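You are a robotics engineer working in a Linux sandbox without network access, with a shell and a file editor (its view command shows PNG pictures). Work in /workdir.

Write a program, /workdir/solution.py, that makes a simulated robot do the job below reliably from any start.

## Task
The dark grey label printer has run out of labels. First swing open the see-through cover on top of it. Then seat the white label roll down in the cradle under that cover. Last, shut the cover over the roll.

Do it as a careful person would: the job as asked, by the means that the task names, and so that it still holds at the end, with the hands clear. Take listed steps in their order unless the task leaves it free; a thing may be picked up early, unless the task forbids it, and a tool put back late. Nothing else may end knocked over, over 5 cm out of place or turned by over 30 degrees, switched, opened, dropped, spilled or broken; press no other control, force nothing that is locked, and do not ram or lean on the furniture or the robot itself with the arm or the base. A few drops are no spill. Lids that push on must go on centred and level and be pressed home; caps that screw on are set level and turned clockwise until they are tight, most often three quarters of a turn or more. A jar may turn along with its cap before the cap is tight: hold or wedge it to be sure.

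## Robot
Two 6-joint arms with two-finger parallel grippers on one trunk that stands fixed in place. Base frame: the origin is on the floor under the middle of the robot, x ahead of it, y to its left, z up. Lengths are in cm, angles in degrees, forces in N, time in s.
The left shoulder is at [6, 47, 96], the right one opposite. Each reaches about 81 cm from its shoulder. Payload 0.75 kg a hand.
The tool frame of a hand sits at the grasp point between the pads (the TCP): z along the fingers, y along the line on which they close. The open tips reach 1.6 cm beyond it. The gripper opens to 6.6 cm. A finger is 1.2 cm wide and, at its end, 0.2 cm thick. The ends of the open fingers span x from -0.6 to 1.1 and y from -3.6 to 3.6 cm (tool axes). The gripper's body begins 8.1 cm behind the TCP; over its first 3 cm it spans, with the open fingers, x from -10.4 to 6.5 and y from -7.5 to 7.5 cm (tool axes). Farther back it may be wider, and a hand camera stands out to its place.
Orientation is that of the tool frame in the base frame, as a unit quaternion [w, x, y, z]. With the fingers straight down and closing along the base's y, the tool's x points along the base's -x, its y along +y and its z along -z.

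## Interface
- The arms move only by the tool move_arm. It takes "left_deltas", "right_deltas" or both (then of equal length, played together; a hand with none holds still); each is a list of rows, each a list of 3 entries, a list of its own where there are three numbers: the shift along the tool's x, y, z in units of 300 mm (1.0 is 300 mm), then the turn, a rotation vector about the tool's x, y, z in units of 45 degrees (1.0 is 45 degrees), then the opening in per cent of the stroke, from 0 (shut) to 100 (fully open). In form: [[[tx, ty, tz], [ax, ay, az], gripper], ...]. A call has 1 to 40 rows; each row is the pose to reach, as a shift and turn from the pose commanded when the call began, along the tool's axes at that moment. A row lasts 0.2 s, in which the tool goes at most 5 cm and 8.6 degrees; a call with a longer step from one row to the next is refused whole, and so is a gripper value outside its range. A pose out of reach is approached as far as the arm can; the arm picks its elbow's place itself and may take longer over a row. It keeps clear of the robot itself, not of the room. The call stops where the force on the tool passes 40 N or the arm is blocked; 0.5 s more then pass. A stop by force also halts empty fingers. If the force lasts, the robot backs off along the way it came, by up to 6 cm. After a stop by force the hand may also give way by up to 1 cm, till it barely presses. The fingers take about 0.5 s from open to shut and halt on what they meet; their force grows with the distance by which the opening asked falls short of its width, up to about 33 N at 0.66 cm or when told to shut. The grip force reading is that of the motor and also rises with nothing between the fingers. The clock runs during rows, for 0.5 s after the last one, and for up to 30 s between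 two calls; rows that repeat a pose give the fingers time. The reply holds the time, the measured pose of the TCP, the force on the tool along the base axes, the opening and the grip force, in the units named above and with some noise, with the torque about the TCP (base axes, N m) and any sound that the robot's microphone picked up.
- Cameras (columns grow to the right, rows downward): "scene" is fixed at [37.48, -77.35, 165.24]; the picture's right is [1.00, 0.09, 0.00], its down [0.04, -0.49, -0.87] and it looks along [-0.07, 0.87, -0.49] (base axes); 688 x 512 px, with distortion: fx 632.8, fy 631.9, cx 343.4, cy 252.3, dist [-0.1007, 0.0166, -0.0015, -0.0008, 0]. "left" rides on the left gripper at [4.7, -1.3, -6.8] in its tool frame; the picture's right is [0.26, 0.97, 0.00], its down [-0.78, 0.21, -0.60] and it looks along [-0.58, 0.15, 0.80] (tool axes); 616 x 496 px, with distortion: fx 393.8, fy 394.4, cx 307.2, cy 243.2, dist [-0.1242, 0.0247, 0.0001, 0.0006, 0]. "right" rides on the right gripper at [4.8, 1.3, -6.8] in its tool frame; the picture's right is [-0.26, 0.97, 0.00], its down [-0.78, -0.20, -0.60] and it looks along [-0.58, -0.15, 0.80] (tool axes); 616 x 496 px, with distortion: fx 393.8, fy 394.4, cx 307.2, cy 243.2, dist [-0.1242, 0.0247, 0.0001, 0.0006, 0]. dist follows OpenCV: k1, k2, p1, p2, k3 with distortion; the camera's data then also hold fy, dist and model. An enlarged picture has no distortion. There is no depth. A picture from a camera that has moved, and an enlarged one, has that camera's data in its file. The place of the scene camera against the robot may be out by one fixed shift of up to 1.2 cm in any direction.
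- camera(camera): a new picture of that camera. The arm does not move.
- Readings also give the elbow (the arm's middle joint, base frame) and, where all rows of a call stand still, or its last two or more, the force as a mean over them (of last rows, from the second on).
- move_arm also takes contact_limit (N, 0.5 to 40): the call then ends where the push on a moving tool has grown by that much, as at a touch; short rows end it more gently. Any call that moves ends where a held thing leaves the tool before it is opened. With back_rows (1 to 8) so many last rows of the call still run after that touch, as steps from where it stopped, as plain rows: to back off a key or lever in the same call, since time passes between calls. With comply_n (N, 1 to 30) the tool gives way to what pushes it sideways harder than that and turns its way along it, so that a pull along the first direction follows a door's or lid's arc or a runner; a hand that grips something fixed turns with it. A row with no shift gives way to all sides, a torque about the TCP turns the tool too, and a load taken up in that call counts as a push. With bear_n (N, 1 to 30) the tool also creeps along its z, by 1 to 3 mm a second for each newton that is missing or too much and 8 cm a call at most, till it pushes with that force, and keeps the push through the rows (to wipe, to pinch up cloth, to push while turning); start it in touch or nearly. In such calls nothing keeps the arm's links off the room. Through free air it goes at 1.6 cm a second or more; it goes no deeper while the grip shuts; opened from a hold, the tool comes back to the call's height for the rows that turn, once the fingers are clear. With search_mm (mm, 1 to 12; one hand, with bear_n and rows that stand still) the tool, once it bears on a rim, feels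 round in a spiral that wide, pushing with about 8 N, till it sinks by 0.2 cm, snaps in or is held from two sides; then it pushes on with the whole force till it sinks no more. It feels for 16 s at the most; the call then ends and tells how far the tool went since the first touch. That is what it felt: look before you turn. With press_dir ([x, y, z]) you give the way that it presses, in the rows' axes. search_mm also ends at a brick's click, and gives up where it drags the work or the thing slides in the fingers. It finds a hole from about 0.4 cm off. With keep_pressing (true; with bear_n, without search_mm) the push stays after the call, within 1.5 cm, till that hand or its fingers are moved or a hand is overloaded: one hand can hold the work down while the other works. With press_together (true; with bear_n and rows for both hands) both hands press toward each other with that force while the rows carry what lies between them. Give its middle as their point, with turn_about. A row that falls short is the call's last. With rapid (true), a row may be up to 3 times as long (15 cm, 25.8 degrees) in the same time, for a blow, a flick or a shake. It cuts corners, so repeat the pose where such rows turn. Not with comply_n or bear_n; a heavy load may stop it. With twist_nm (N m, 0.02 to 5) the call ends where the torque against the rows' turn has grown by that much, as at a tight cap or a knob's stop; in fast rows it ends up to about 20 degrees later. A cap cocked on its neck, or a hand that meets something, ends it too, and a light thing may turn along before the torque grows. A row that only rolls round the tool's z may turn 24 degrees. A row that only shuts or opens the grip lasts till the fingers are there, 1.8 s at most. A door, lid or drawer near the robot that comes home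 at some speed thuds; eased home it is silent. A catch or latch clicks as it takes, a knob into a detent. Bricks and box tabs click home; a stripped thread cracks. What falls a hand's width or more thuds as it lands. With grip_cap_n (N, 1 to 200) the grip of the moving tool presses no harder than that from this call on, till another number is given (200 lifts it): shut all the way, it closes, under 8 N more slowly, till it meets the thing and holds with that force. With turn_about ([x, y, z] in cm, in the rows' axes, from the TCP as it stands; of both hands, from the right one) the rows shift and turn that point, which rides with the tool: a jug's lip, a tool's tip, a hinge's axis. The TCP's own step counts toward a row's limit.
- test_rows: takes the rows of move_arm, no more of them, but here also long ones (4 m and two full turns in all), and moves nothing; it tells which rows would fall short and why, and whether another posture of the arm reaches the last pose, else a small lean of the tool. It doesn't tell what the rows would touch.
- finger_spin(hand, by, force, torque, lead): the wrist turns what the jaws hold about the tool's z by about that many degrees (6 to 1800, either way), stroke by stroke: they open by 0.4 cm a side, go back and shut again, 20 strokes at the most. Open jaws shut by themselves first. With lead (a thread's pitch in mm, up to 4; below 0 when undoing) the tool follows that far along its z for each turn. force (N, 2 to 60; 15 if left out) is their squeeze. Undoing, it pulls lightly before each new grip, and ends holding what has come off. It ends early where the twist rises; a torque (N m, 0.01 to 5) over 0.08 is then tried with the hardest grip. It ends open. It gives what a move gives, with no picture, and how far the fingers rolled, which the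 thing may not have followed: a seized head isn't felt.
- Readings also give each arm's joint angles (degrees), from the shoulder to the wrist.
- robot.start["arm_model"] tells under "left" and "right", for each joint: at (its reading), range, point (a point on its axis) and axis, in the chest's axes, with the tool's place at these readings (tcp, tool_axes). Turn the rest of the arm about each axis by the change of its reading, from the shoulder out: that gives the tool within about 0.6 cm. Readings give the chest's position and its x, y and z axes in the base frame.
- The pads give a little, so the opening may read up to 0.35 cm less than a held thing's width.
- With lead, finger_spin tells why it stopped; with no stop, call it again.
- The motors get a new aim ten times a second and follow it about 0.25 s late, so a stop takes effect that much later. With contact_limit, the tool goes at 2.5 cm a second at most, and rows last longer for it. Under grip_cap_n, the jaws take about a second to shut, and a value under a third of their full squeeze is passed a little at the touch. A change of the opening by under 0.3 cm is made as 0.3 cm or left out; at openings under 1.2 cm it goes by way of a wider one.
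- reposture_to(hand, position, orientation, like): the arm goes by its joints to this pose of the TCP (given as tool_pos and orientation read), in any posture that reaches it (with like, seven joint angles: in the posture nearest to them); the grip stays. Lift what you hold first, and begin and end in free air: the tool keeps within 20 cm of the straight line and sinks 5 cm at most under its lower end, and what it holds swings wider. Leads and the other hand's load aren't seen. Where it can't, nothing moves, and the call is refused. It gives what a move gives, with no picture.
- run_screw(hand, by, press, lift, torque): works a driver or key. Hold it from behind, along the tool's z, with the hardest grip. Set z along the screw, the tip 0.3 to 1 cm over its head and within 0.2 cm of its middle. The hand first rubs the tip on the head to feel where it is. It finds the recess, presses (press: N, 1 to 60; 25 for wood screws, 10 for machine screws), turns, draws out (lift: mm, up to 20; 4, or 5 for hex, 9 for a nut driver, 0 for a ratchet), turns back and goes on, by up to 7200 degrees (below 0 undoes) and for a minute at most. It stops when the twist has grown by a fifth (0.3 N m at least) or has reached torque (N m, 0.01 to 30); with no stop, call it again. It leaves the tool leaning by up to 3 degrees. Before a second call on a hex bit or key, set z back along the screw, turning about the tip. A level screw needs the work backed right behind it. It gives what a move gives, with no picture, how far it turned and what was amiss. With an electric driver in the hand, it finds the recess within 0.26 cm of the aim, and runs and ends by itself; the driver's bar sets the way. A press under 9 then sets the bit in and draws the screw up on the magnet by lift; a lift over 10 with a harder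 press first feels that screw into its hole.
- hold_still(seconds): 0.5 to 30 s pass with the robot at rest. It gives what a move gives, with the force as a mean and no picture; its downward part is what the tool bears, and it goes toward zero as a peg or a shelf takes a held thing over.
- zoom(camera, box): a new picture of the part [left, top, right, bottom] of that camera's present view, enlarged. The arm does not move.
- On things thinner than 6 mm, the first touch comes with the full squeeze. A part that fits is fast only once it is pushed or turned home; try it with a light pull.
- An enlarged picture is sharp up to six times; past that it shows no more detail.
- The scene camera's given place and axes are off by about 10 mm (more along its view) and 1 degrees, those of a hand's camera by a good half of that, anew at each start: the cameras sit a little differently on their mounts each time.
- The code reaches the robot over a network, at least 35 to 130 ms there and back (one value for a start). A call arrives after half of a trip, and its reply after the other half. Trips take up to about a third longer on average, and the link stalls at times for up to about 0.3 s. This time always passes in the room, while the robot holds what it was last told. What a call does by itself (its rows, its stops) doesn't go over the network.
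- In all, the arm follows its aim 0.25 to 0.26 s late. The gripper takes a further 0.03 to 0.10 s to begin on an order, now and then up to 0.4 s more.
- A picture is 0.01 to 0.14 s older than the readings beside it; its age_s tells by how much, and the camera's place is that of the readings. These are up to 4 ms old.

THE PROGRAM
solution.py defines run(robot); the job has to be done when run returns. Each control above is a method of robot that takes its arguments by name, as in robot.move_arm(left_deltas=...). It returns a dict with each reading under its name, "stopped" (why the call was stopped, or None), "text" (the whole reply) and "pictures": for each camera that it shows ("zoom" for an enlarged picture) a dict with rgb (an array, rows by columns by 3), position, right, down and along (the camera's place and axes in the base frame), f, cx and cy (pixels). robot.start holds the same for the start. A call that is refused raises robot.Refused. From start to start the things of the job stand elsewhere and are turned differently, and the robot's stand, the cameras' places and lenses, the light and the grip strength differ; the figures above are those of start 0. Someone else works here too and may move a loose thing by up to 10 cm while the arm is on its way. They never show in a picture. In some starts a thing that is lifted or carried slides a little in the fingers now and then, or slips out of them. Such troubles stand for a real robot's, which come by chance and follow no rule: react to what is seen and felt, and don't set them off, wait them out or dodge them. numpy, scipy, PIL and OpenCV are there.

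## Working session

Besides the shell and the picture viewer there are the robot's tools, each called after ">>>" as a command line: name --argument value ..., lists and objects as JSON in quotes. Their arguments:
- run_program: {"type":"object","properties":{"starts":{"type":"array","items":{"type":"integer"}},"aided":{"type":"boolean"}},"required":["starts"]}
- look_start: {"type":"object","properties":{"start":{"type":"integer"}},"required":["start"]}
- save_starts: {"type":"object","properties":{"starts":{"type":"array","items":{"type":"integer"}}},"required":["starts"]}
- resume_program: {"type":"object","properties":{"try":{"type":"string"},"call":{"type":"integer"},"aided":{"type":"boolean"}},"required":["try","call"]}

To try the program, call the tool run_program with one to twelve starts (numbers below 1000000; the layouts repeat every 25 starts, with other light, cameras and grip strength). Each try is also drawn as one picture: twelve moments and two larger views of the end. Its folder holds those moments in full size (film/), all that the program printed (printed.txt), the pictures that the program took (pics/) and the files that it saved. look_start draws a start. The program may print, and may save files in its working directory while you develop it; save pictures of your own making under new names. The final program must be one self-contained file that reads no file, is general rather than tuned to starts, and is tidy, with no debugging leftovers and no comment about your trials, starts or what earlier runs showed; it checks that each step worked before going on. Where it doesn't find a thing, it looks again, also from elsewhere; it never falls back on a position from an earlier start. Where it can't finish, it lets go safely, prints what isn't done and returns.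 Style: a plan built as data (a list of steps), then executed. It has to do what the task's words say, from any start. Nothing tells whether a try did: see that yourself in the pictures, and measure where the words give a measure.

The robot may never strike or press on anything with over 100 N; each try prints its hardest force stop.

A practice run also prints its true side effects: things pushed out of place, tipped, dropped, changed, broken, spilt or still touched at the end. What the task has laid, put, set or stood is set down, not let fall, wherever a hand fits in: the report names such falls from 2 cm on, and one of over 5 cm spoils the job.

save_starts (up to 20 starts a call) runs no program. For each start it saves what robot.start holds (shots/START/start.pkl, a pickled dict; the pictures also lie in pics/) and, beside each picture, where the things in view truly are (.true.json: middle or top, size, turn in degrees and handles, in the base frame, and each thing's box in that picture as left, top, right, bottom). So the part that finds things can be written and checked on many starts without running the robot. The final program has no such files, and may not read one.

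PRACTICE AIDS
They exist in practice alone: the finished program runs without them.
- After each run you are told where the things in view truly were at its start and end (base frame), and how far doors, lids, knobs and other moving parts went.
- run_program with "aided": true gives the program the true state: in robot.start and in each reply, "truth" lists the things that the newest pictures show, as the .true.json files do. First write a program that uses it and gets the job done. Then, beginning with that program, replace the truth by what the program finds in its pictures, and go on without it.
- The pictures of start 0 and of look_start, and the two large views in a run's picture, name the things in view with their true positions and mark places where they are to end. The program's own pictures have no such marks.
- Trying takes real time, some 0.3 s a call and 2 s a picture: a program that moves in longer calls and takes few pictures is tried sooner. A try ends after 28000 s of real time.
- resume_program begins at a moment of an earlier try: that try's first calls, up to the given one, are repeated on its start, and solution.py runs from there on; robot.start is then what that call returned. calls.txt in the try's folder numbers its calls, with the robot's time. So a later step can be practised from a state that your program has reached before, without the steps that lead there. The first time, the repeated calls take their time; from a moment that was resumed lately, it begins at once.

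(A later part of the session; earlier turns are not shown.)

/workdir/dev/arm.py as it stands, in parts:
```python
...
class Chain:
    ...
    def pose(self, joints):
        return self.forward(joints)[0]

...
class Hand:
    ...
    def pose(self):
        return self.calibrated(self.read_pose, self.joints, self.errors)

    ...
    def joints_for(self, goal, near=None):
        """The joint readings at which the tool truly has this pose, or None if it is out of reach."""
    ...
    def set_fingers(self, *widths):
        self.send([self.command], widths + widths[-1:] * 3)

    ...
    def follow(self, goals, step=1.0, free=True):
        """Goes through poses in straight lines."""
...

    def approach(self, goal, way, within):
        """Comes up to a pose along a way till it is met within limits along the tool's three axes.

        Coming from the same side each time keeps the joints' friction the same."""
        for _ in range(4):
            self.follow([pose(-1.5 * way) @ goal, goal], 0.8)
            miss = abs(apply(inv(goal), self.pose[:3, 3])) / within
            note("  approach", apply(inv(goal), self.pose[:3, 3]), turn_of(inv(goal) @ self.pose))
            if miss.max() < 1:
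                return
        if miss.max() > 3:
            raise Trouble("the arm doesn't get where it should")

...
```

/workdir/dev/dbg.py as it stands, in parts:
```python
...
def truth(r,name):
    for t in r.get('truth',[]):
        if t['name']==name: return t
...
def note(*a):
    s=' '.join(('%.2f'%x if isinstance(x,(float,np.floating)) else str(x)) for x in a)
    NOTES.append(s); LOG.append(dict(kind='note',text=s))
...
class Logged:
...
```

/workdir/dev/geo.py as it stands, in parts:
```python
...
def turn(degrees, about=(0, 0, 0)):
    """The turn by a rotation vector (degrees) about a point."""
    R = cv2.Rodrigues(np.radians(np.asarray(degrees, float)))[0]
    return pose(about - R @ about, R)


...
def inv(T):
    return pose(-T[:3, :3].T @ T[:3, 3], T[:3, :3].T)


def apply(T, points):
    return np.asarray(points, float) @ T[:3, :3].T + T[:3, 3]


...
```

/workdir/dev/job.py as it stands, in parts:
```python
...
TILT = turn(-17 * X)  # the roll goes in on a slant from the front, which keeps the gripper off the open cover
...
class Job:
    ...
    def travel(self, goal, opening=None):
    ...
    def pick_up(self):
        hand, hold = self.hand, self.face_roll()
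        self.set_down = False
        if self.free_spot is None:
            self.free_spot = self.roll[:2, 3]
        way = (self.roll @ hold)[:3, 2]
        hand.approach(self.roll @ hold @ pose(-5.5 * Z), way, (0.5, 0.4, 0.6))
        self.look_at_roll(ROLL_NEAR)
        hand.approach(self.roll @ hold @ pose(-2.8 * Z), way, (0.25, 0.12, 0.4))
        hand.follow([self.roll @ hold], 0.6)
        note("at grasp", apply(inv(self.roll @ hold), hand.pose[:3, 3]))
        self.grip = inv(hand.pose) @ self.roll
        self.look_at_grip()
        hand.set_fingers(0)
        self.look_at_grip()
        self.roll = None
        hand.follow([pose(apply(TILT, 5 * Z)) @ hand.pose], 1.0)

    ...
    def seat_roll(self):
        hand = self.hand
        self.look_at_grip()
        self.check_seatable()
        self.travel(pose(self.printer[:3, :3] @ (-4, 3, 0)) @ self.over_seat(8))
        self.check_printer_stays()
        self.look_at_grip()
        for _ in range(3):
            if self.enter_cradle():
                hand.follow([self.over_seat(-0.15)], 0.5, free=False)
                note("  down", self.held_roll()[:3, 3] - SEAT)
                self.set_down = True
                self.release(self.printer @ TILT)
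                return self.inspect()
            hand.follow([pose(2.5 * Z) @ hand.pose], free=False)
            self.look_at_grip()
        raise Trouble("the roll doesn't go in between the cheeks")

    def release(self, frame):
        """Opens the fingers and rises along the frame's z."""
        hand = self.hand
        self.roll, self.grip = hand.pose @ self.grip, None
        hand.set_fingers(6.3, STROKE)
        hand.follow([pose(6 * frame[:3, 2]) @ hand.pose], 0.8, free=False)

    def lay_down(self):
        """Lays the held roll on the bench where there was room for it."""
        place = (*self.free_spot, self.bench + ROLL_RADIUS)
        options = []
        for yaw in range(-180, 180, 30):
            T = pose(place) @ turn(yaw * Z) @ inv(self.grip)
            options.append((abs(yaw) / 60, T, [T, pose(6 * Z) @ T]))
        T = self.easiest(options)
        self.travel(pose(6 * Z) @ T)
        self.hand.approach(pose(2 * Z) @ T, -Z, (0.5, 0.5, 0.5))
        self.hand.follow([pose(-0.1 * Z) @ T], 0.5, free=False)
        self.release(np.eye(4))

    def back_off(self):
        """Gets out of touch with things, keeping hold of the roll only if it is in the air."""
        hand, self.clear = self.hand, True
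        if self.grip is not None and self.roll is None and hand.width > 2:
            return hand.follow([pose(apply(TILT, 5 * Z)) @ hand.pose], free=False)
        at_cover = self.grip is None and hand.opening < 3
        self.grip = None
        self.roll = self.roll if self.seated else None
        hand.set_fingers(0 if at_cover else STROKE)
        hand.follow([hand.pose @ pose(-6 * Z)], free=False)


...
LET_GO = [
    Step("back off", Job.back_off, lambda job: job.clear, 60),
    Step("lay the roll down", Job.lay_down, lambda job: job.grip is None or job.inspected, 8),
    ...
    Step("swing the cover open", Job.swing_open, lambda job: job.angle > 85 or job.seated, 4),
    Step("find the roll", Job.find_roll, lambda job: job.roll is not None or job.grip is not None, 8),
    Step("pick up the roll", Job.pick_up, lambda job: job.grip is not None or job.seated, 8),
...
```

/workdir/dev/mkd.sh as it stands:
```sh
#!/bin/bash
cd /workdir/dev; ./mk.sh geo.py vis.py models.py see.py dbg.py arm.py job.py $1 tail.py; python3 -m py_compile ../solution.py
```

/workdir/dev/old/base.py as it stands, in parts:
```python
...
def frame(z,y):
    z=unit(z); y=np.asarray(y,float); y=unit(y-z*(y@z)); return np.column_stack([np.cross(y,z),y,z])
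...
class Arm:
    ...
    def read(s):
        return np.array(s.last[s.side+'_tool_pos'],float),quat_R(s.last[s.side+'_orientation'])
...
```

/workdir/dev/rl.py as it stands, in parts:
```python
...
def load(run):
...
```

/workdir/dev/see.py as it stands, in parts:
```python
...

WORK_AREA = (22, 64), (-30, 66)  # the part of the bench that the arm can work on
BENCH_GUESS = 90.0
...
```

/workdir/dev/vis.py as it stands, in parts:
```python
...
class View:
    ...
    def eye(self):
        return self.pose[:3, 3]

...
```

```bash
cd /workdir/dev && export OMP_NUM_THREADS=1 && python3 - <<'E'
import json
for s in range(20):
    j=json.load(open(f'../shots/{s}/pics/000_scene.true.json')); j=j if isinstance(j,list) else j['things']
    print(s,[(x['centre'][:2],x['yaw']) if x['name']=='label roll' else x['centre'][:2] for x in j if x['name'] in('label roll','label printer')],end='; ')
E
cat > fault.py <<'E'


def layout_of(robot):
    r = truth(robot.start, 'label roll')
    return min(LAYOUTS, key=lambda k: np.linalg.norm(np.subtract(LAYOUTS[k], r['centre'][:2])))
class Faulty:
    def __init__(self, robot):
        self.robot, self.start, self.Refused = robot, robot.start, robot.Refused
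        self.fault = FAULTS.get(layout_of(robot)); self.n = collections.Counter(); self.job = None; self.step = ''
    def __getattr__(self, name):
        return getattr(self.robot, name)
    def move_arm(self, left_deltas):
        self.n[self.step] += 1; f = self.fault
        if f and f[1] == self.step and self.n[self.step] == f[2]:
            self.fault = None; note('FAULT', f)
            if f[0] == 'drop':
                k = max(1, int(len(left_deltas) * f[3])); rows = left_deltas[:k + 2]
                rows = [[a, b, 100 if i >= k else c] for i, (a, b, c) in enumerate(rows)]
                rows = (rows + [[*rows[-1][:2], 100]] * 2 + [[*rows[-1][:2], 0]] * 3)[:40]
                return dict(self.robot.move_arm(left_deltas=rows), stopped='the held thing left the tool')
            T = getattr(self.job, f[0]); setattr(self.job, f[0], pose((f[3], f[4], 0)) @ turn(f[5] * Z, T[:3, 3]) @ T)
        return self.robot.move_arm(left_deltas=left_deltas)
_mark = Logged.mark
def mark(self, name, job):
    self.robot.job, self.robot.step = job, name; _mark(self, name, job)
Logged.mark = mark
_init = Logged.__init__
Logged.__init__ = lambda self, robot: _init(self, Faulty(robot))
E
cat > mkf.sh <<'E'
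#!/bin/bash
cd /workdir/dev
python3 - "$1" > f_.py <<'P'
import json,sys
L={}
for s in range(20):
    j=json.load(open(f'../shots/{s}/pics/000_scene.true.json')); j=j if isinstance(j,list) else j['things']
    t=[x['centre'][:2] for x in j if x['name']=='label roll']
    if t: L[s]=t[0]
print('LAYOUTS =',L); print('FAULTS =',sys.argv[1]); print(open('fault.py').read())
P
./mkd.sh f_.py
E
chmod +x mkf.sh; ./mkf.sh "{1:('drop','seat_roll',1,0.05),3:('drop','seat_roll',1,0.45),5:('drop','seat_roll',1,0.7),9:('drop','seat_roll',1,0.95),14:('drop','seat_roll',2,0.5),15:('drop','seat_roll',3,0.1)}"
```

```text
0 [([37.4, 44.8], -50.0), [43.0, 11.7]]; 1 [([35.7, 30.7], -27.0), [48.0, 11.7]]; 2 [([35.9, 37.1], 127.0), [48.0, 6.7]]; 3 [([43.9, 44.0], 59.0), [48.0, 11.7]]; 4 [([36.8, 32.1], -122.0), [43.0, 11.7]]; 5 [([46.5, 41.9], -169.0), [48.0, 11.7]]; 6 [([35.6, 34.5], 73.0)]; 7 [([34.6, 37.1], 57.0), [43.0, 11.7]]; 8 [([46.5, 32.6], -159.0), [48.0, 6.7]]; 9 [([50.1, 33.5], -172.0), [48.0, 11.7]]; 10 [([43.3, 41.8], 113.0), [43.0, 11.7]]; 11 [([51.8, 29.5], -7.0), [48.0, 6.7]]; 12 [([43.8, 33.9], 42.0), [43.0, 6.7]]; 13 [([42.3, 45.8], 160.0), [43.0, 11.7]]; 14 [([35.9, 42.0], -34.0), [48.0, 11.7]]; 15 [([39.8, 32.7], -12.0), [48.0, 11.7]]; 16 [([40.5, 40.8], -149.0), [43.0, 11.7]]; 17 [([46.0, 41.1], -115.0), [48.0, 6.7]]; 18 [([32.2, 44.9], 31.0), [43.0, 16.7]]; 19 [([49.6, 33.4], 153.0), [48.0, 11.7]]; 
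```

>>> run_program --starts '[1,3,5,9,14,15]' --aided true

```text
start 1: the program ran to its end; ended at 238 s after 109 calls; force stops 0; side effects: none; picture: runs/023_start1/film.png
truly, at the start (base frame, cm): label printer roll cover middle [48.0, 6.1, 104.2], turned to -0.0 degrees (shut 0.0, open 90.0); label roll middle [35.7, 30.7, 93.1], turned -27.0 degrees; label printer roll cradle top [48.0, 4.8, 98.5], turned -180.0 degrees; label printer print button middle [43.5, 13.5, 98.8], slid to -0.0 (shut 0.0, open 0.4); label printer product dial middle [52.2, 13.0, 99.6], turned to 0.0 degrees (shut 0.0, open 120.0); label printer middle [48.0, 11.7, 96.2], turned -180.0 degrees; label printer cord middle [53.3, -2.1, 92.0]
truly, at the end (base frame, cm): label printer roll cover middle [48.0, 6.2, 104.2], turned to -0.0 degrees (shut 0.0, open 90.0); label roll middle [48.0, 4.8, 101.6], turned 0.0 degrees; label printer roll cradle top [48.0, 4.9, 98.5], turned 180.0 degrees; label printer print button middle [43.5, 13.6, 98.9], slid to -0.0 (shut 0.0, open 0.4); label printer middle [48.0, 11.8, 96.2], turned 180.0 degrees; label printer product dial middle [52.2, 13.0, 99.6], turned to 0.0 degrees (shut 0.0, open 120.0); label printer cord middle [53.2, -2.0, 91.9]; wax marker middle [61.2, -12.3, 91.3], turned -158.0 degrees; label printer plug middle [69.8, -3.0, 92.1], turned -90.0 degrees
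truly, parts that move: label printer roll cover turns from 0 (shut) to 90 (open) degrees: -0 at the start, -0 to 88.3 on the way, -0 at the end; label printer print button slides from 0 (shut) to 4 (open) mm: -0 at the start, -0 to -0 on the way, -0 at the end; label printer product dial turns from 0 (shut) to 120 (open) degrees: 0 at the start, 0 to 0 on the way, 0 at the end; briquette press ram slides from -2 (shut) to 50 (open) mm: 0 at the start, 0 to 0 on the way, 0 at the end; wipes tub lid turns from 0 (shut) to 120 (open) degrees: -0 at the start, -0 to -0 on the way, -0 at the end
Could not seat the roll in the cradle: the held thing left the tool
The roll is seated and the cover is shut over it.

start 3: the program ran to its end; ended at 216 s after 107 calls; force stops 0; side effects: none; picture: runs/023_start3/film.png
truly, at the start (base frame, cm): label printer roll cover middle [48.0, 6.1, 104.2], turned to -0.0 degrees (shut 0.0, open 90.0); label roll middle [43.9, 44.0, 93.1], turned 59.0 degrees; label printer roll cradle top [48.0, 4.8, 98.5], turned -180.0 degrees; label printer print button middle [43.5, 13.5, 98.8], slid to -0.0 (shut 0.0, open 0.4); label printer product dial middle [52.2, 13.0, 99.6], turned to 0.0 degrees (shut 0.0, open 120.0); label printer middle [48.0, 11.7, 96.2], turned -180.0 degrees; label printer cord middle [53.3, -2.1, 92.0]
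truly, at the end (base frame, cm): label printer roll cover middle [48.1, 6.1, 104.2], turned to -0.0 degrees (shut 0.0, open 90.0); label roll middle [48.2, 4.6, 101.6], turned 0.0 degrees; label printer roll cradle top [48.1, 4.8, 98.5], turned -180.0 degrees; label printer print button middle [43.5, 13.4, 98.9], slid to -0.0 (shut 0.0, open 0.4); label printer middle [48.0, 11.7, 96.2], turned -180.0 degrees; label printer product dial middle [52.2, 13.0, 99.6], turned to 0.0 degrees (shut 0.0, open 120.0); label printer cord middle [53.4, -2.1, 92.0]; wax marker middle [61.2, -12.3, 91.3], turned -158.0 degrees; label printer plug middle [69.9, -3.0, 92.1], turned -90.0 degrees
truly, parts that move: label printer roll cover turns from 0 (shut) to 90 (open) degrees: -0 at the start, -0 to 87 on the way, -0 at the end; label printer print button slides from 0 (shut) to 4 (open) mm: -0 at the start, -0 to -0 on the way, -0 at the end; label printer product dial turns from 0 (shut) to 120 (open) degrees: 0 at the start, 0 to 0 on the way, 0 at the end; briquette press ram slides from -2 (shut) to 50 (open) mm: 0 at the start, 0 to 0 on the way, 0 at the end; wipes tub lid turns from 0 (shut) to 120 (open) degrees: -0 at the start, -0 to -0 on the way, -0 at the end
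Could not seat the roll in the cradle: the held thing left the tool
The roll is seated and the cover is shut over it.

start 5: the program ran to its end; ended at 219 s after 103 calls; force stops 0; side effects: none; picture: runs/023_start5/film.png
truly, at the start (base frame, cm): label printer roll cover middle [48.0, 6.1, 104.2], turned to -0.0 degrees (shut 0.0, open 90.0); label roll middle [46.5, 41.9, 93.1], turned -169.0 degrees; label printer print button middle [43.5, 13.5, 98.8], slid to -0.0 (shut 0.0, open 0.4); label printer product dial middle [52.2, 13.0, 99.6], turned to 0.0 degrees (shut 0.0, open 120.0); label printer middle [48.0, 11.7, 96.2], turned -180.0 degrees; label printer cord middle [53.3, -2.1, 92.0]
truly, at the end (base frame, cm): label printer roll cover middle [48.0, 6.1, 104.2], turned to -0.0 degrees (shut 0.0, open 90.0); label roll middle [48.1, 4.7, 101.6], turned -180.0 degrees; label printer print button middle [43.5, 13.5, 98.9], slid to -0.0 (shut 0.0, open 0.4); label printer middle [48.0, 11.7, 96.2], turned -180.0 degrees; label printer product dial middle [52.2, 13.0, 99.6], turned to 0.0 degrees (shut 0.0, open 120.0); label printer cord middle [53.3, -2.1, 92.0]; wax marker middle [61.2, -12.3, 91.3], turned -158.0 degrees; label printer plug middle [69.9, -3.0, 92.1], turned -90.0 degrees
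truly, parts that move: label printer roll cover turns from 0 (shut) to 90 (open) degrees: -0 at the start, -0 to 87.4 on the way, -0 at the end; label printer print button slides from 0 (shut) to 4 (open) mm: -0 at the start, -0 to -0 on the way, -0 at the end; label printer product dial turns from 0 (shut) to 120 (open) degrees: 0 at the start, 0 to 0 on the way, 0 at the end; briquette press ram slides from -2 (shut) to 50 (open) mm: 0 at the start, 0 to 0 on the way, 0 at the end; wipes tub lid turns from 0 (shut) to 120 (open) degrees: -0 at the start, -0 to -0 on the way, -0 at the end; briquette press lever turns from 0 (shut) to 38 (open) degrees: -0 at the start, -0 to -0 on the way, -0 at the end
Could not seat the roll in the cradle: the held thing left the tool
The roll is seated and the cover is shut over it.

start 9: the program ran to its end; ended at 212 s after 102 calls; force stops 0; side effects: none; picture: runs/023_start9/film.png
truly, at the start (base frame, cm): label printer roll cover middle [48.0, 6.1, 104.2], turned to -0.0 degrees (shut 0.0, open 90.0); label roll middle [50.1, 33.5, 93.1], turned -172.0 degrees; label printer print button middle [43.5, 13.5, 98.8], slid to -0.0 (shut 0.0, open 0.4); label printer product dial middle [52.2, 13.0, 99.6], turned to 0.0 degrees (shut 0.0, open 120.0); label printer middle [48.0, 11.7, 96.2], turned -180.0 degrees
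truly, at the end (base frame, cm): label printer roll cover middle [48.0, 6.1, 104.2], turned to -0.0 degrees (shut 0.0, open 90.0); label roll middle [48.2, 4.8, 101.6], turned -180.0 degrees; label printer print button middle [43.5, 13.5, 98.9], slid to -0.0 (shut 0.0, open 0.4); label printer product dial middle [52.2, 13.0, 99.6], turned to 0.0 degrees (shut 0.0, open 120.0); label printer middle [48.0, 11.7, 96.2], turned -180.0 degrees; label printer cord middle [53.3, -2.1, 92.0]; wax marker middle [61.2, -12.3, 91.3], turned -158.0 degrees; label printer plug middle [69.9, -3.0, 92.1], turned -90.0 degrees
truly, parts that move: label printer roll cover turns from 0 (shut) to 90 (open) degrees: -0 at the start, -0 to 86.7 on the way, -0 at the end; label printer print button slides from 0 (shut) to 4 (open) mm: -0 at the start, -0 to -0 on the way, -0 at the end; label printer product dial turns from 0 (shut) to 120 (open) degrees: 0 at the start, 0 to 0 on the way, 0 at the end; briquette press ram slides from -2 (shut) to 50 (open) mm: 0 at the start, 0 to 0 on the way, 0 at the end; wipes tub lid turns from 0 (shut) to 120 (open) degrees: -0 at the start, -0 to -0 on the way, -0 at the end
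Could not seat the roll in the cradle: the held thing left the tool
The roll is seated and the cover is shut over it.

start 14: the program ran to its end; ended at 214 s after 103 calls; force stops 0; side effects: none; picture: runs/023_start14/film.png
truly, at the start (base frame, cm): label printer roll cover middle [48.0, 6.1, 104.2], turned to -0.0 degrees (shut 0.0, open 90.0); label roll middle [35.9, 42.0, 93.1], turned -34.0 degrees; label printer print button middle [43.5, 13.5, 98.8], slid to -0.0 (shut 0.0, open 0.4); label printer product dial middle [52.2, 13.0, 99.6], turned to 0.0 degrees (shut 0.0, open 120.0); label printer middle [48.0, 11.7, 96.2], turned -180.0 degrees; label printer cord middle [53.3, -2.1, 92.0]
truly, at the end (base frame, cm): label printer roll cover middle [48.0, 6.1, 104.2], turned to -0.0 degrees (shut 0.0, open 90.0); label roll middle [48.0, 4.8, 101.6], turned 0.0 degrees; label printer print button middle [43.5, 13.5, 98.9], slid to -0.0 (shut 0.0, open 0.4); label printer middle [48.0, 11.7, 96.2], turned -180.0 degrees; label printer product dial middle [52.2, 13.0, 99.6], turned to 0.0 degrees (shut 0.0, open 120.0); label printer cord middle [53.3, -2.1, 92.0]; wax marker middle [61.2, -12.3, 91.3], turned -158.0 degrees; label printer plug middle [69.9, -3.0, 92.1], turned -90.0 degrees
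truly, parts that move: label printer roll cover turns from 0 (shut) to 90 (open) degrees: -0 at the start, -0 to 88.1 on the way, -0 at the end; label printer print button slides from 0 (shut) to 4 (open) mm: -0 at the start, -0 to -0 on the way, -0 at the end; label printer product dial turns from 0 (shut) to 120 (open) degrees: 0 at the start, 0 to 0 on the way, 0 at the end; briquette press ram slides from -2 (shut) to 50 (open) mm: 0 at the start, 0 to 0 on the way, 0 at the end; wipes tub lid turns from 0 (shut) to 120 (open) degrees: -0 at the start, -0 to -0 on the way, -0 at the end
Could not seat the roll in the cradle: the held thing left the tool
The roll is seated and the cover is shut over it.

start 15: the program ran to its end; ended at 365 s after 249 calls; force stops 0; side effects: label roll on the floor; label roll was dropped, not set down; picture: runs/023_start15/film.png
truly, at the start (base frame, cm): label printer roll cover middle [48.0, 6.1, 104.2], turned to -0.0 degrees (shut 0.0, open 90.0); label roll middle [39.8, 32.7, 93.1], turned -12.0 degrees; label printer print button middle [43.5, 13.5, 98.8], slid to -0.0 (shut 0.0, open 0.4); label printer product dial middle [52.2, 13.0, 99.6], turned to 0.0 degrees (shut 0.0, open 120.0); label printer middle [48.0, 11.7, 96.2], turned -180.0 degrees; label printer cord middle [53.3, -2.1, 92.0]
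truly, at the end (base frame, cm): label printer roll cover middle [48.1, -5.1, 105.3], turned to 88.2 degrees (shut 0.0, open 90.0); label roll middle [28.1, -62.3, 3.1], turned -11.0 degrees; label printer roll cradle top [48.0, 4.8, 98.5], turned -180.0 degrees; label printer print button middle [43.5, 13.4, 98.8], slid to -0.0 (shut 0.0, open 0.4); label printer product dial middle [52.2, 13.0, 99.6], turned to 0.0 degrees (shut 0.0, open 120.0); label printer middle [48.0, 11.7, 96.2], turned -180.0 degrees; label printer cord middle [53.4, -2.2, 91.7]
truly, parts that move: label printer roll cover turns from 0 (shut) to 90 (open) degrees: -0 at the start, -0 to 88.2 on the way, 88.2 at the end; label printer print button slides from 0 (shut) to 4 (open) mm: -0 at the start, -0 to -0 on the way, -0 at the end; label printer product dial turns from 0 (shut) to 120 (open) degrees: 0 at the start, 0 to 0 on the way, 0 at the end; briquette press ram slides from -2 (shut) to 50 (open) mm: 0 at the start, 0 to 0 on the way, 0 at the end; wipes tub lid turns from 0 (shut) to 120 (open) degrees: -0 at the start, -0 to -0 on the way, -0 at the end
s reach
Could not back off: a pose is out of the arm's reach
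Could not back off: a pose is out of the arm's reach
Could not back off: a pose is out of the arm's reach
Could not back off: a pose is out of the arm's reach
Could not back off: a pose is out of the arm's reach
Could not back off: a pose is out of the arm's reach
Could not back off: a pose is out of the arm's reach
Could not back off: a pose is out of the arm's reach
Could not back off: a pose is out of the arm's reach
Could not back off: a pose is out of the arm's reach
Could not back off: a pose is out of the arm's reach
Could not back off: a pose is out of the arm's reach
Could not back off: a pose is out of the arm's reach
Could not back off: a pose is out of the arm's reach
Could not back off: a pose is out of the arm's reach
Could not back off: a pose is out of the arm's reach
Could not back off: a pose is out of the arm's reach
Could not back off: a pose is out of the arm's reach
Could not back off: a pose is out of the arm's reach
Could not back off: a pose is out of the arm's reach
Could not back off: a pose is out of the arm's reach
Could not back off: a pose is out of the arm's reach
Could not back off: a pose is out of the arm's reach
Could not back off: a pose is out of the arm's reach
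Could not back off: a pose is out of the arm's reach
Could not back off: a pose is out of the arm's reach
Could not back off: a pose is out of the arm's reach
Could not back off: a pose is out of the arm's reach
Could not back off: a pose is out of the arm's reach
Could not back off: a pose is out of the arm's reach
Could not back off: a pose is out of the arm's reach
Could not back off: a pose is out of the arm's reach
Could not back off: a pose is out of the arm's reach
Could not back off: a pose is out of the arm's reach
Could not back off: a pose is out of the arm's reach
Could not back off: a pose is out of the arm's reach
Could not back off: a pose is out of the arm's reach
Could not back off: a pose is out of the arm's reach
Could not back off: a pose is out of the arm's reach
Could not back off: a pose is out of the arm's reach
Could not back off: a pose is out of the arm's reach
Could not back off: a pose is out of the arm's reach
Could not back off: a pose is out of the arm's reach
Could not back off: a pose is out of the arm's reach
Not done: back off; look at the cover and the cradle; find the roll; pick up the roll; seat the roll in the cradle; swing the cover down; press the cover shut.
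```

```bash
cd /workdir/runs && for s in 1 3 5 9 14 15; do echo == $s; grep -A16 FAULT 023_start$s/notes.txt | grep 'FAULT\|back_off\|inspect call\|find\|cradle\|pick_up\|rejected\|TROUBLE' | sed 's/cover.*roll (/(/' | cut -c1-150 | head -9; done; grep -n 'TROUBLE\|^find\|rejected' 023_start15/notes.txt | head -30 | cut -c1-170
```

```text
== 1
FAULT ('drop', 'seat_roll', 1, 0.05)
TROUBLE the held thing left the tool
-- back_off call 49 T: ([36.1, 31.1, 93.1], -27.0, 0)
-- inspect call 52 T: ([36.1, 31.1, 93.1], -27.0, 0)
cradle 0.15 [-1.73 -0.21 -0.6 ] [ 0.99  0.01 -0.13]
-- find_roll call 55 T: ([36.1, 31.1, 93.1], -27.0, 0)
find [(35.4, 30.7, 93.1, 1.42), (35.3, 30.8, 93.1, 1.29), (60.0, 43.2, 93.5, 0.57), (57.1, 51.3, 93.0, 0.65), (36.6, 22.8, 101.0, 0.99), (57.0, 43.8, 
-- pick_up call 59 T: ([36.1, 31.1, 93.1], -27.0, 0)
== 3
FAULT ('drop', 'seat_roll', 1, 0.45)
TROUBLE the held thing left the tool
-- back_off call 48 T: ([45.4, 34.1, 93.1], 25.0, 74)
-- inspect call 51 T: ([45.4, 34.1, 93.1], 25.0, 74)
cradle 0.22 [-1.3  -0.41 -0.85] [ 0.99  0.04 -0.12]
-- find_roll call 54 T: ([45.4, 34.1, 93.1], 25.0, 74)
find [(44.3, 34.9, 93.1, 1.27), (43.6, 32.8, 94.5, 1.34), (22.6, 64.8, 93.6, 0.8), (55.4, 53.2, 93.9, 0.74), (40.7, 23.4, 101.4, 1.06), (62.8, -28.3, 
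-- pick_up call 58 T: ([45.4, 34.1, 93.1], 25.0, 74)
== 5
FAULT ('drop', 'seat_roll', 1, 0.7)
TROUBLE the held thing left the tool
-- back_off call 48 T: ([46.2, 51.7, 93.1], -178.0, 103)
-- inspect call 51 T: ([46.2, 51.7, 93.1], -178.0, 103)
cradle 0.27 [-1.23 -0.41 -1.2 ] [ 0.99  0.11 -0.02]
-- find_roll call 54 T: ([46.2, 51.7, 93.1], -178.0, 103)
find [(46.4, 53.3, 92.3, 1.76), (63.2, -24.5, 92.4, 0.81), (43.8, 53.4, 91.6, 0.85), (28.2, 44.9, 92.7, 0.6), (50.5, 52.8, 100.3, 1.17), (65.6, -19.2,
-- pick_up call 58 T: ([46.2, 51.7, 93.1], -178.0, 103)
== 9
FAULT ('drop', 'seat_roll', 1, 0.95)
TROUBLE the held thing left the tool
-- back_off call 48 T: ([45.2, 52.2, 93.1], 178.0, 31)
-- inspect call 51 T: ([45.2, 52.2, 93.1], 178.0, 31)
cradle 0.14 [-0.86  0.68  2.49] [ 0.76 -0.08 -0.65]
-- find_roll call 54 T: ([45.2, 52.2, 93.1], 178.0, 31)
find [(21.4, 66.4, 91.1, 0.66), (44.7, 51.1, 90.4, 1.11), (34.7, -17.0, 90.4, 0.75), (30.2, 47.7, 90.6, 0.64), (26.9, 63.6, 99.3, 0.69), (48.5, 50.8, 
-- pick_up call 58 T: ([45.2, 52.2, 93.1], 178.0, 31)
== 14
FAULT ('drop', 'seat_roll', 2, 0.5)
TROUBLE the held thing left the tool
-- back_off call 51 T: ([48.1, 5.1, 103.5], 3.0, 59)
-- inspect call 54 T: ([48.1, 5.1, 103.5], 3.0, 59)
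cradle 1.64 [0.02 0.35 1.86] [ 0.85  0.04 -0.52]
-- pick_up call 57 T: ([48.1, 5.1, 103.5], 3.0, 59)
== 15
FAULT ('drop', 'seat_roll', 3, 0.1)
TROUBLE the held thing left the tool
-- back_off call 54 T: ([28.6, -59.6, 3.1], -11.0, 142)
-- inspect call 57 T: ([28.1, -62.3, 3.1], -11.0, 169)
cradle 0.21 [-0.51  0.21  3.04] [ 0.72 -0.23 -0.65]
-- find_roll call 60 T: cover 88.2 printer ([48.0, 11.7], -180.0) roll None
find [(62.1, -30.7, 93.6, 0.7), (63.5, -23.0, 102.1, 0.73)]
find [(62.8, 39.2, 102.0, 0.82)]
find [(62.7, -28.5, 93.1, 0.68), (63.6, -23.0, 102.1, 0.71)]
24:find [(40.6, 32.1, 93.6, 1.73), (62.6, -28.4, 93.3, 0.72), (40.4, 32.0, 93.2, 1.7), (65.5, -24.5, 93.2, 0.87), (43.7, 33.8, 101.3, 1.1), (63.2, -25.2, 104.3, 0.98), (6
41:TROUBLE the held thing left the tool
47:find [(62.1, -30.7, 93.6, 0.7), (63.5, -23.0, 102.1, 0.73)]
48:find [(62.8, 39.2, 102.0, 0.82)]
49:find [(62.7, -28.5, 93.1, 0.68), (63.6, -23.0, 102.1, 0.71)]
50:find [(59.5, 55.8, 93.8, 0.52), (58.4, 52.9, 93.9, 0.59), (56.5, 44.6, 93.2, 0.49), (62.9, 40.0, 101.9, 0.7), (52.0, 52.5, 102.4, 0.42), (49.8, 46.4, 102.4, 0.52)]
51:find [(62.6, -28.3, 93.3, 0.73), (64.8, -24.3, 93.6, 0.74), (63.7, -22.6, 102.4, 0.72)]
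52:find [(61.2, -27.8, 93.3, 0.67), (53.2, -23.1, 101.7, 0.58), (50.9, -18.1, 103.7, 0.63), (57.5, -29.5, 102.4, 0.65), (61.1, -30.3, 102.5, 0.55)]
53:find [(62.5, -29.0, 93.3, 0.68), (63.6, -22.9, 102.3, 0.7)]
54:TROUBLE the roll is nowhere to be seen within reach
56:TROUBLE a pose is out of the arm's reach
58:TROUBLE a pose is out of the arm's reach
60:TROUBLE a pose is out of the arm's reach
62:TROUBLE a pose is out of the arm's reach
64:TROUBLE a pose is out of the arm's reach
66:TROUBLE a pose is out of the arm's reach
68:TROUBLE a pose is out of the arm's reach
70:TROUBLE a pose is out of the arm's reach
72:TROUBLE a pose is out of the arm's reach
74:TROUBLE a pose is out of the arm's reach
76:TROUBLE a pose is out of the arm's reach
78:TROUBLE a pose is out of the arm's reach
80:TROUBLE a pose is out of the arm's reach
82:TROUBLE a pose is out of the arm's reach
84:TROUBLE a pose is out of the arm's reach
86:TROUBLE a pose is out of the arm's reach
88:TROUBLE a pose is out of the arm's reach
90:TROUBLE a pose is out of the arm's reach
92:TROUBLE a pose is out of the arm's reach
94:TROUBLE a pose is out of the arm's reach
```

View /workdir/runs/023_start15/film.png

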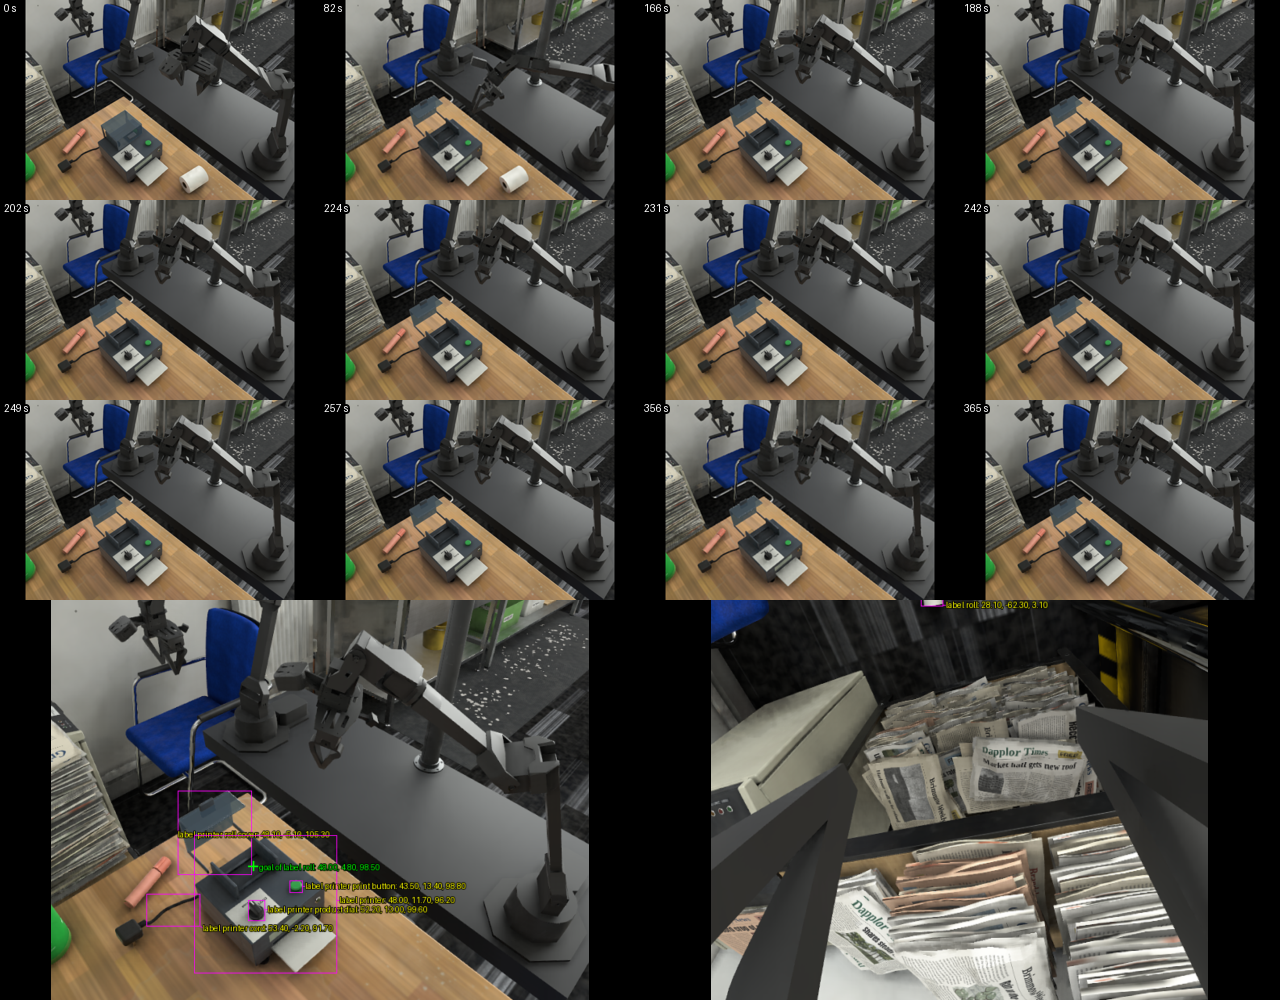

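```bash
cd /workdir/dev && export OMP_NUM_THREADS=1 && python3 - <<'E'
s=open('arm.py').read()
s=s.replace('''    def approach(self, goal, way, within):''','''    def retreat(self, shift):
        """Shifts straight away from things, as far as the arm reaches."""
        ends = [pose(share * shift) @ self.pose for share in (1, 0.75, 0.5, 0.25)]
        self.follow([next((T for T in ends if self.joints_for(T, self.joints) is not None), self.pose)], 0.8, False)

    def approach(self, goal, way, within):''')
open('arm.py','w').write(s)
s=open('job.py').read()
s=s.replace("hand.follow([pose(apply(TILT, 5 * Z)) @ hand.pose], 1.0)","hand.retreat(apply(TILT, 5 * Z))")
s=s.replace("hand.follow([pose(2.5 * Z) @ hand.pose], free=False)","hand.retreat(2.5 * Z)")
s=s.replace("hand.follow([pose(6 * frame[:3, 2]) @ hand.pose], 0.8, free=False)","hand.retreat(6 * up)")
s=s.replace('''    def release(self, frame):
        """Opens the fingers and rises along the frame's z."""
''','''    def release(self, up):
''')
s=s.replace("self.release(self.printer @ TILT)","self.release((self.printer @ TILT)[:3, 2])").replace("self.release(np.eye(4))","self.release(Z)")
s=s.replace("return hand.follow([pose(apply(TILT, 5 * Z)) @ hand.pose], free=False)","return hand.retreat(apply(TILT, 5 * Z))")
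s=s.replace("hand.follow([hand.pose @ pose(-6 * Z)], free=False)","hand.retreat(-6 * hand.pose[:3, 2])")
s=s.replace("lambda job: job.clear, 60","lambda job: job.clear, 30")
s=s.replace("job.roll is not None or job.grip is not None, 8)","job.roll is not None or job.grip is not None, 6)")
open('job.py','w').write(s)
s=open('see.py').read()
s=s.replace("(22, 64), (-30, 66)","(22, 64), (-30, 74)")
open('see.py','w').write(s)
s=open('fault.py').read()
s=s.replace("            T = getattr(self.job","""            if f[0] == 'put':
                j = self.job; T = pose(f[3]) @ turn(f[4] * Z) @ turn(f[5] * Y) @ inv(j.grip)
                j.travel(pose(5 * Z) @ T); j.hand.follow([pose(0.15*Z) @ T], 0.5); j.hand.set_fingers(6.3, 6.6); j.hand.retreat(-7 * T[:3, 2]); j.hand.set_fingers(0)
                return dict(j.hand.reply, stopped='the held thing left the tool')
            if f[0] == 'stop':
                return dict(self.robot.move_arm(left_deltas=left_deltas), stopped='force')
            T = getattr(self.job""")
open('fault.py','w').write(s)
E
./mkf.sh "{1:('put','seat_roll',1,(44,36,94),-20,90),3:('roll','find_roll',1,-5,-7,40),5:('printer','unlatch',1,5,6,12),9:('printer','seat_roll',1,-4,-6,-10),14:('stop','seat_roll',3),16:('put','seat_roll',1,(35,27.5,93.1),90,0)}"
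```

```text
(no output)
```

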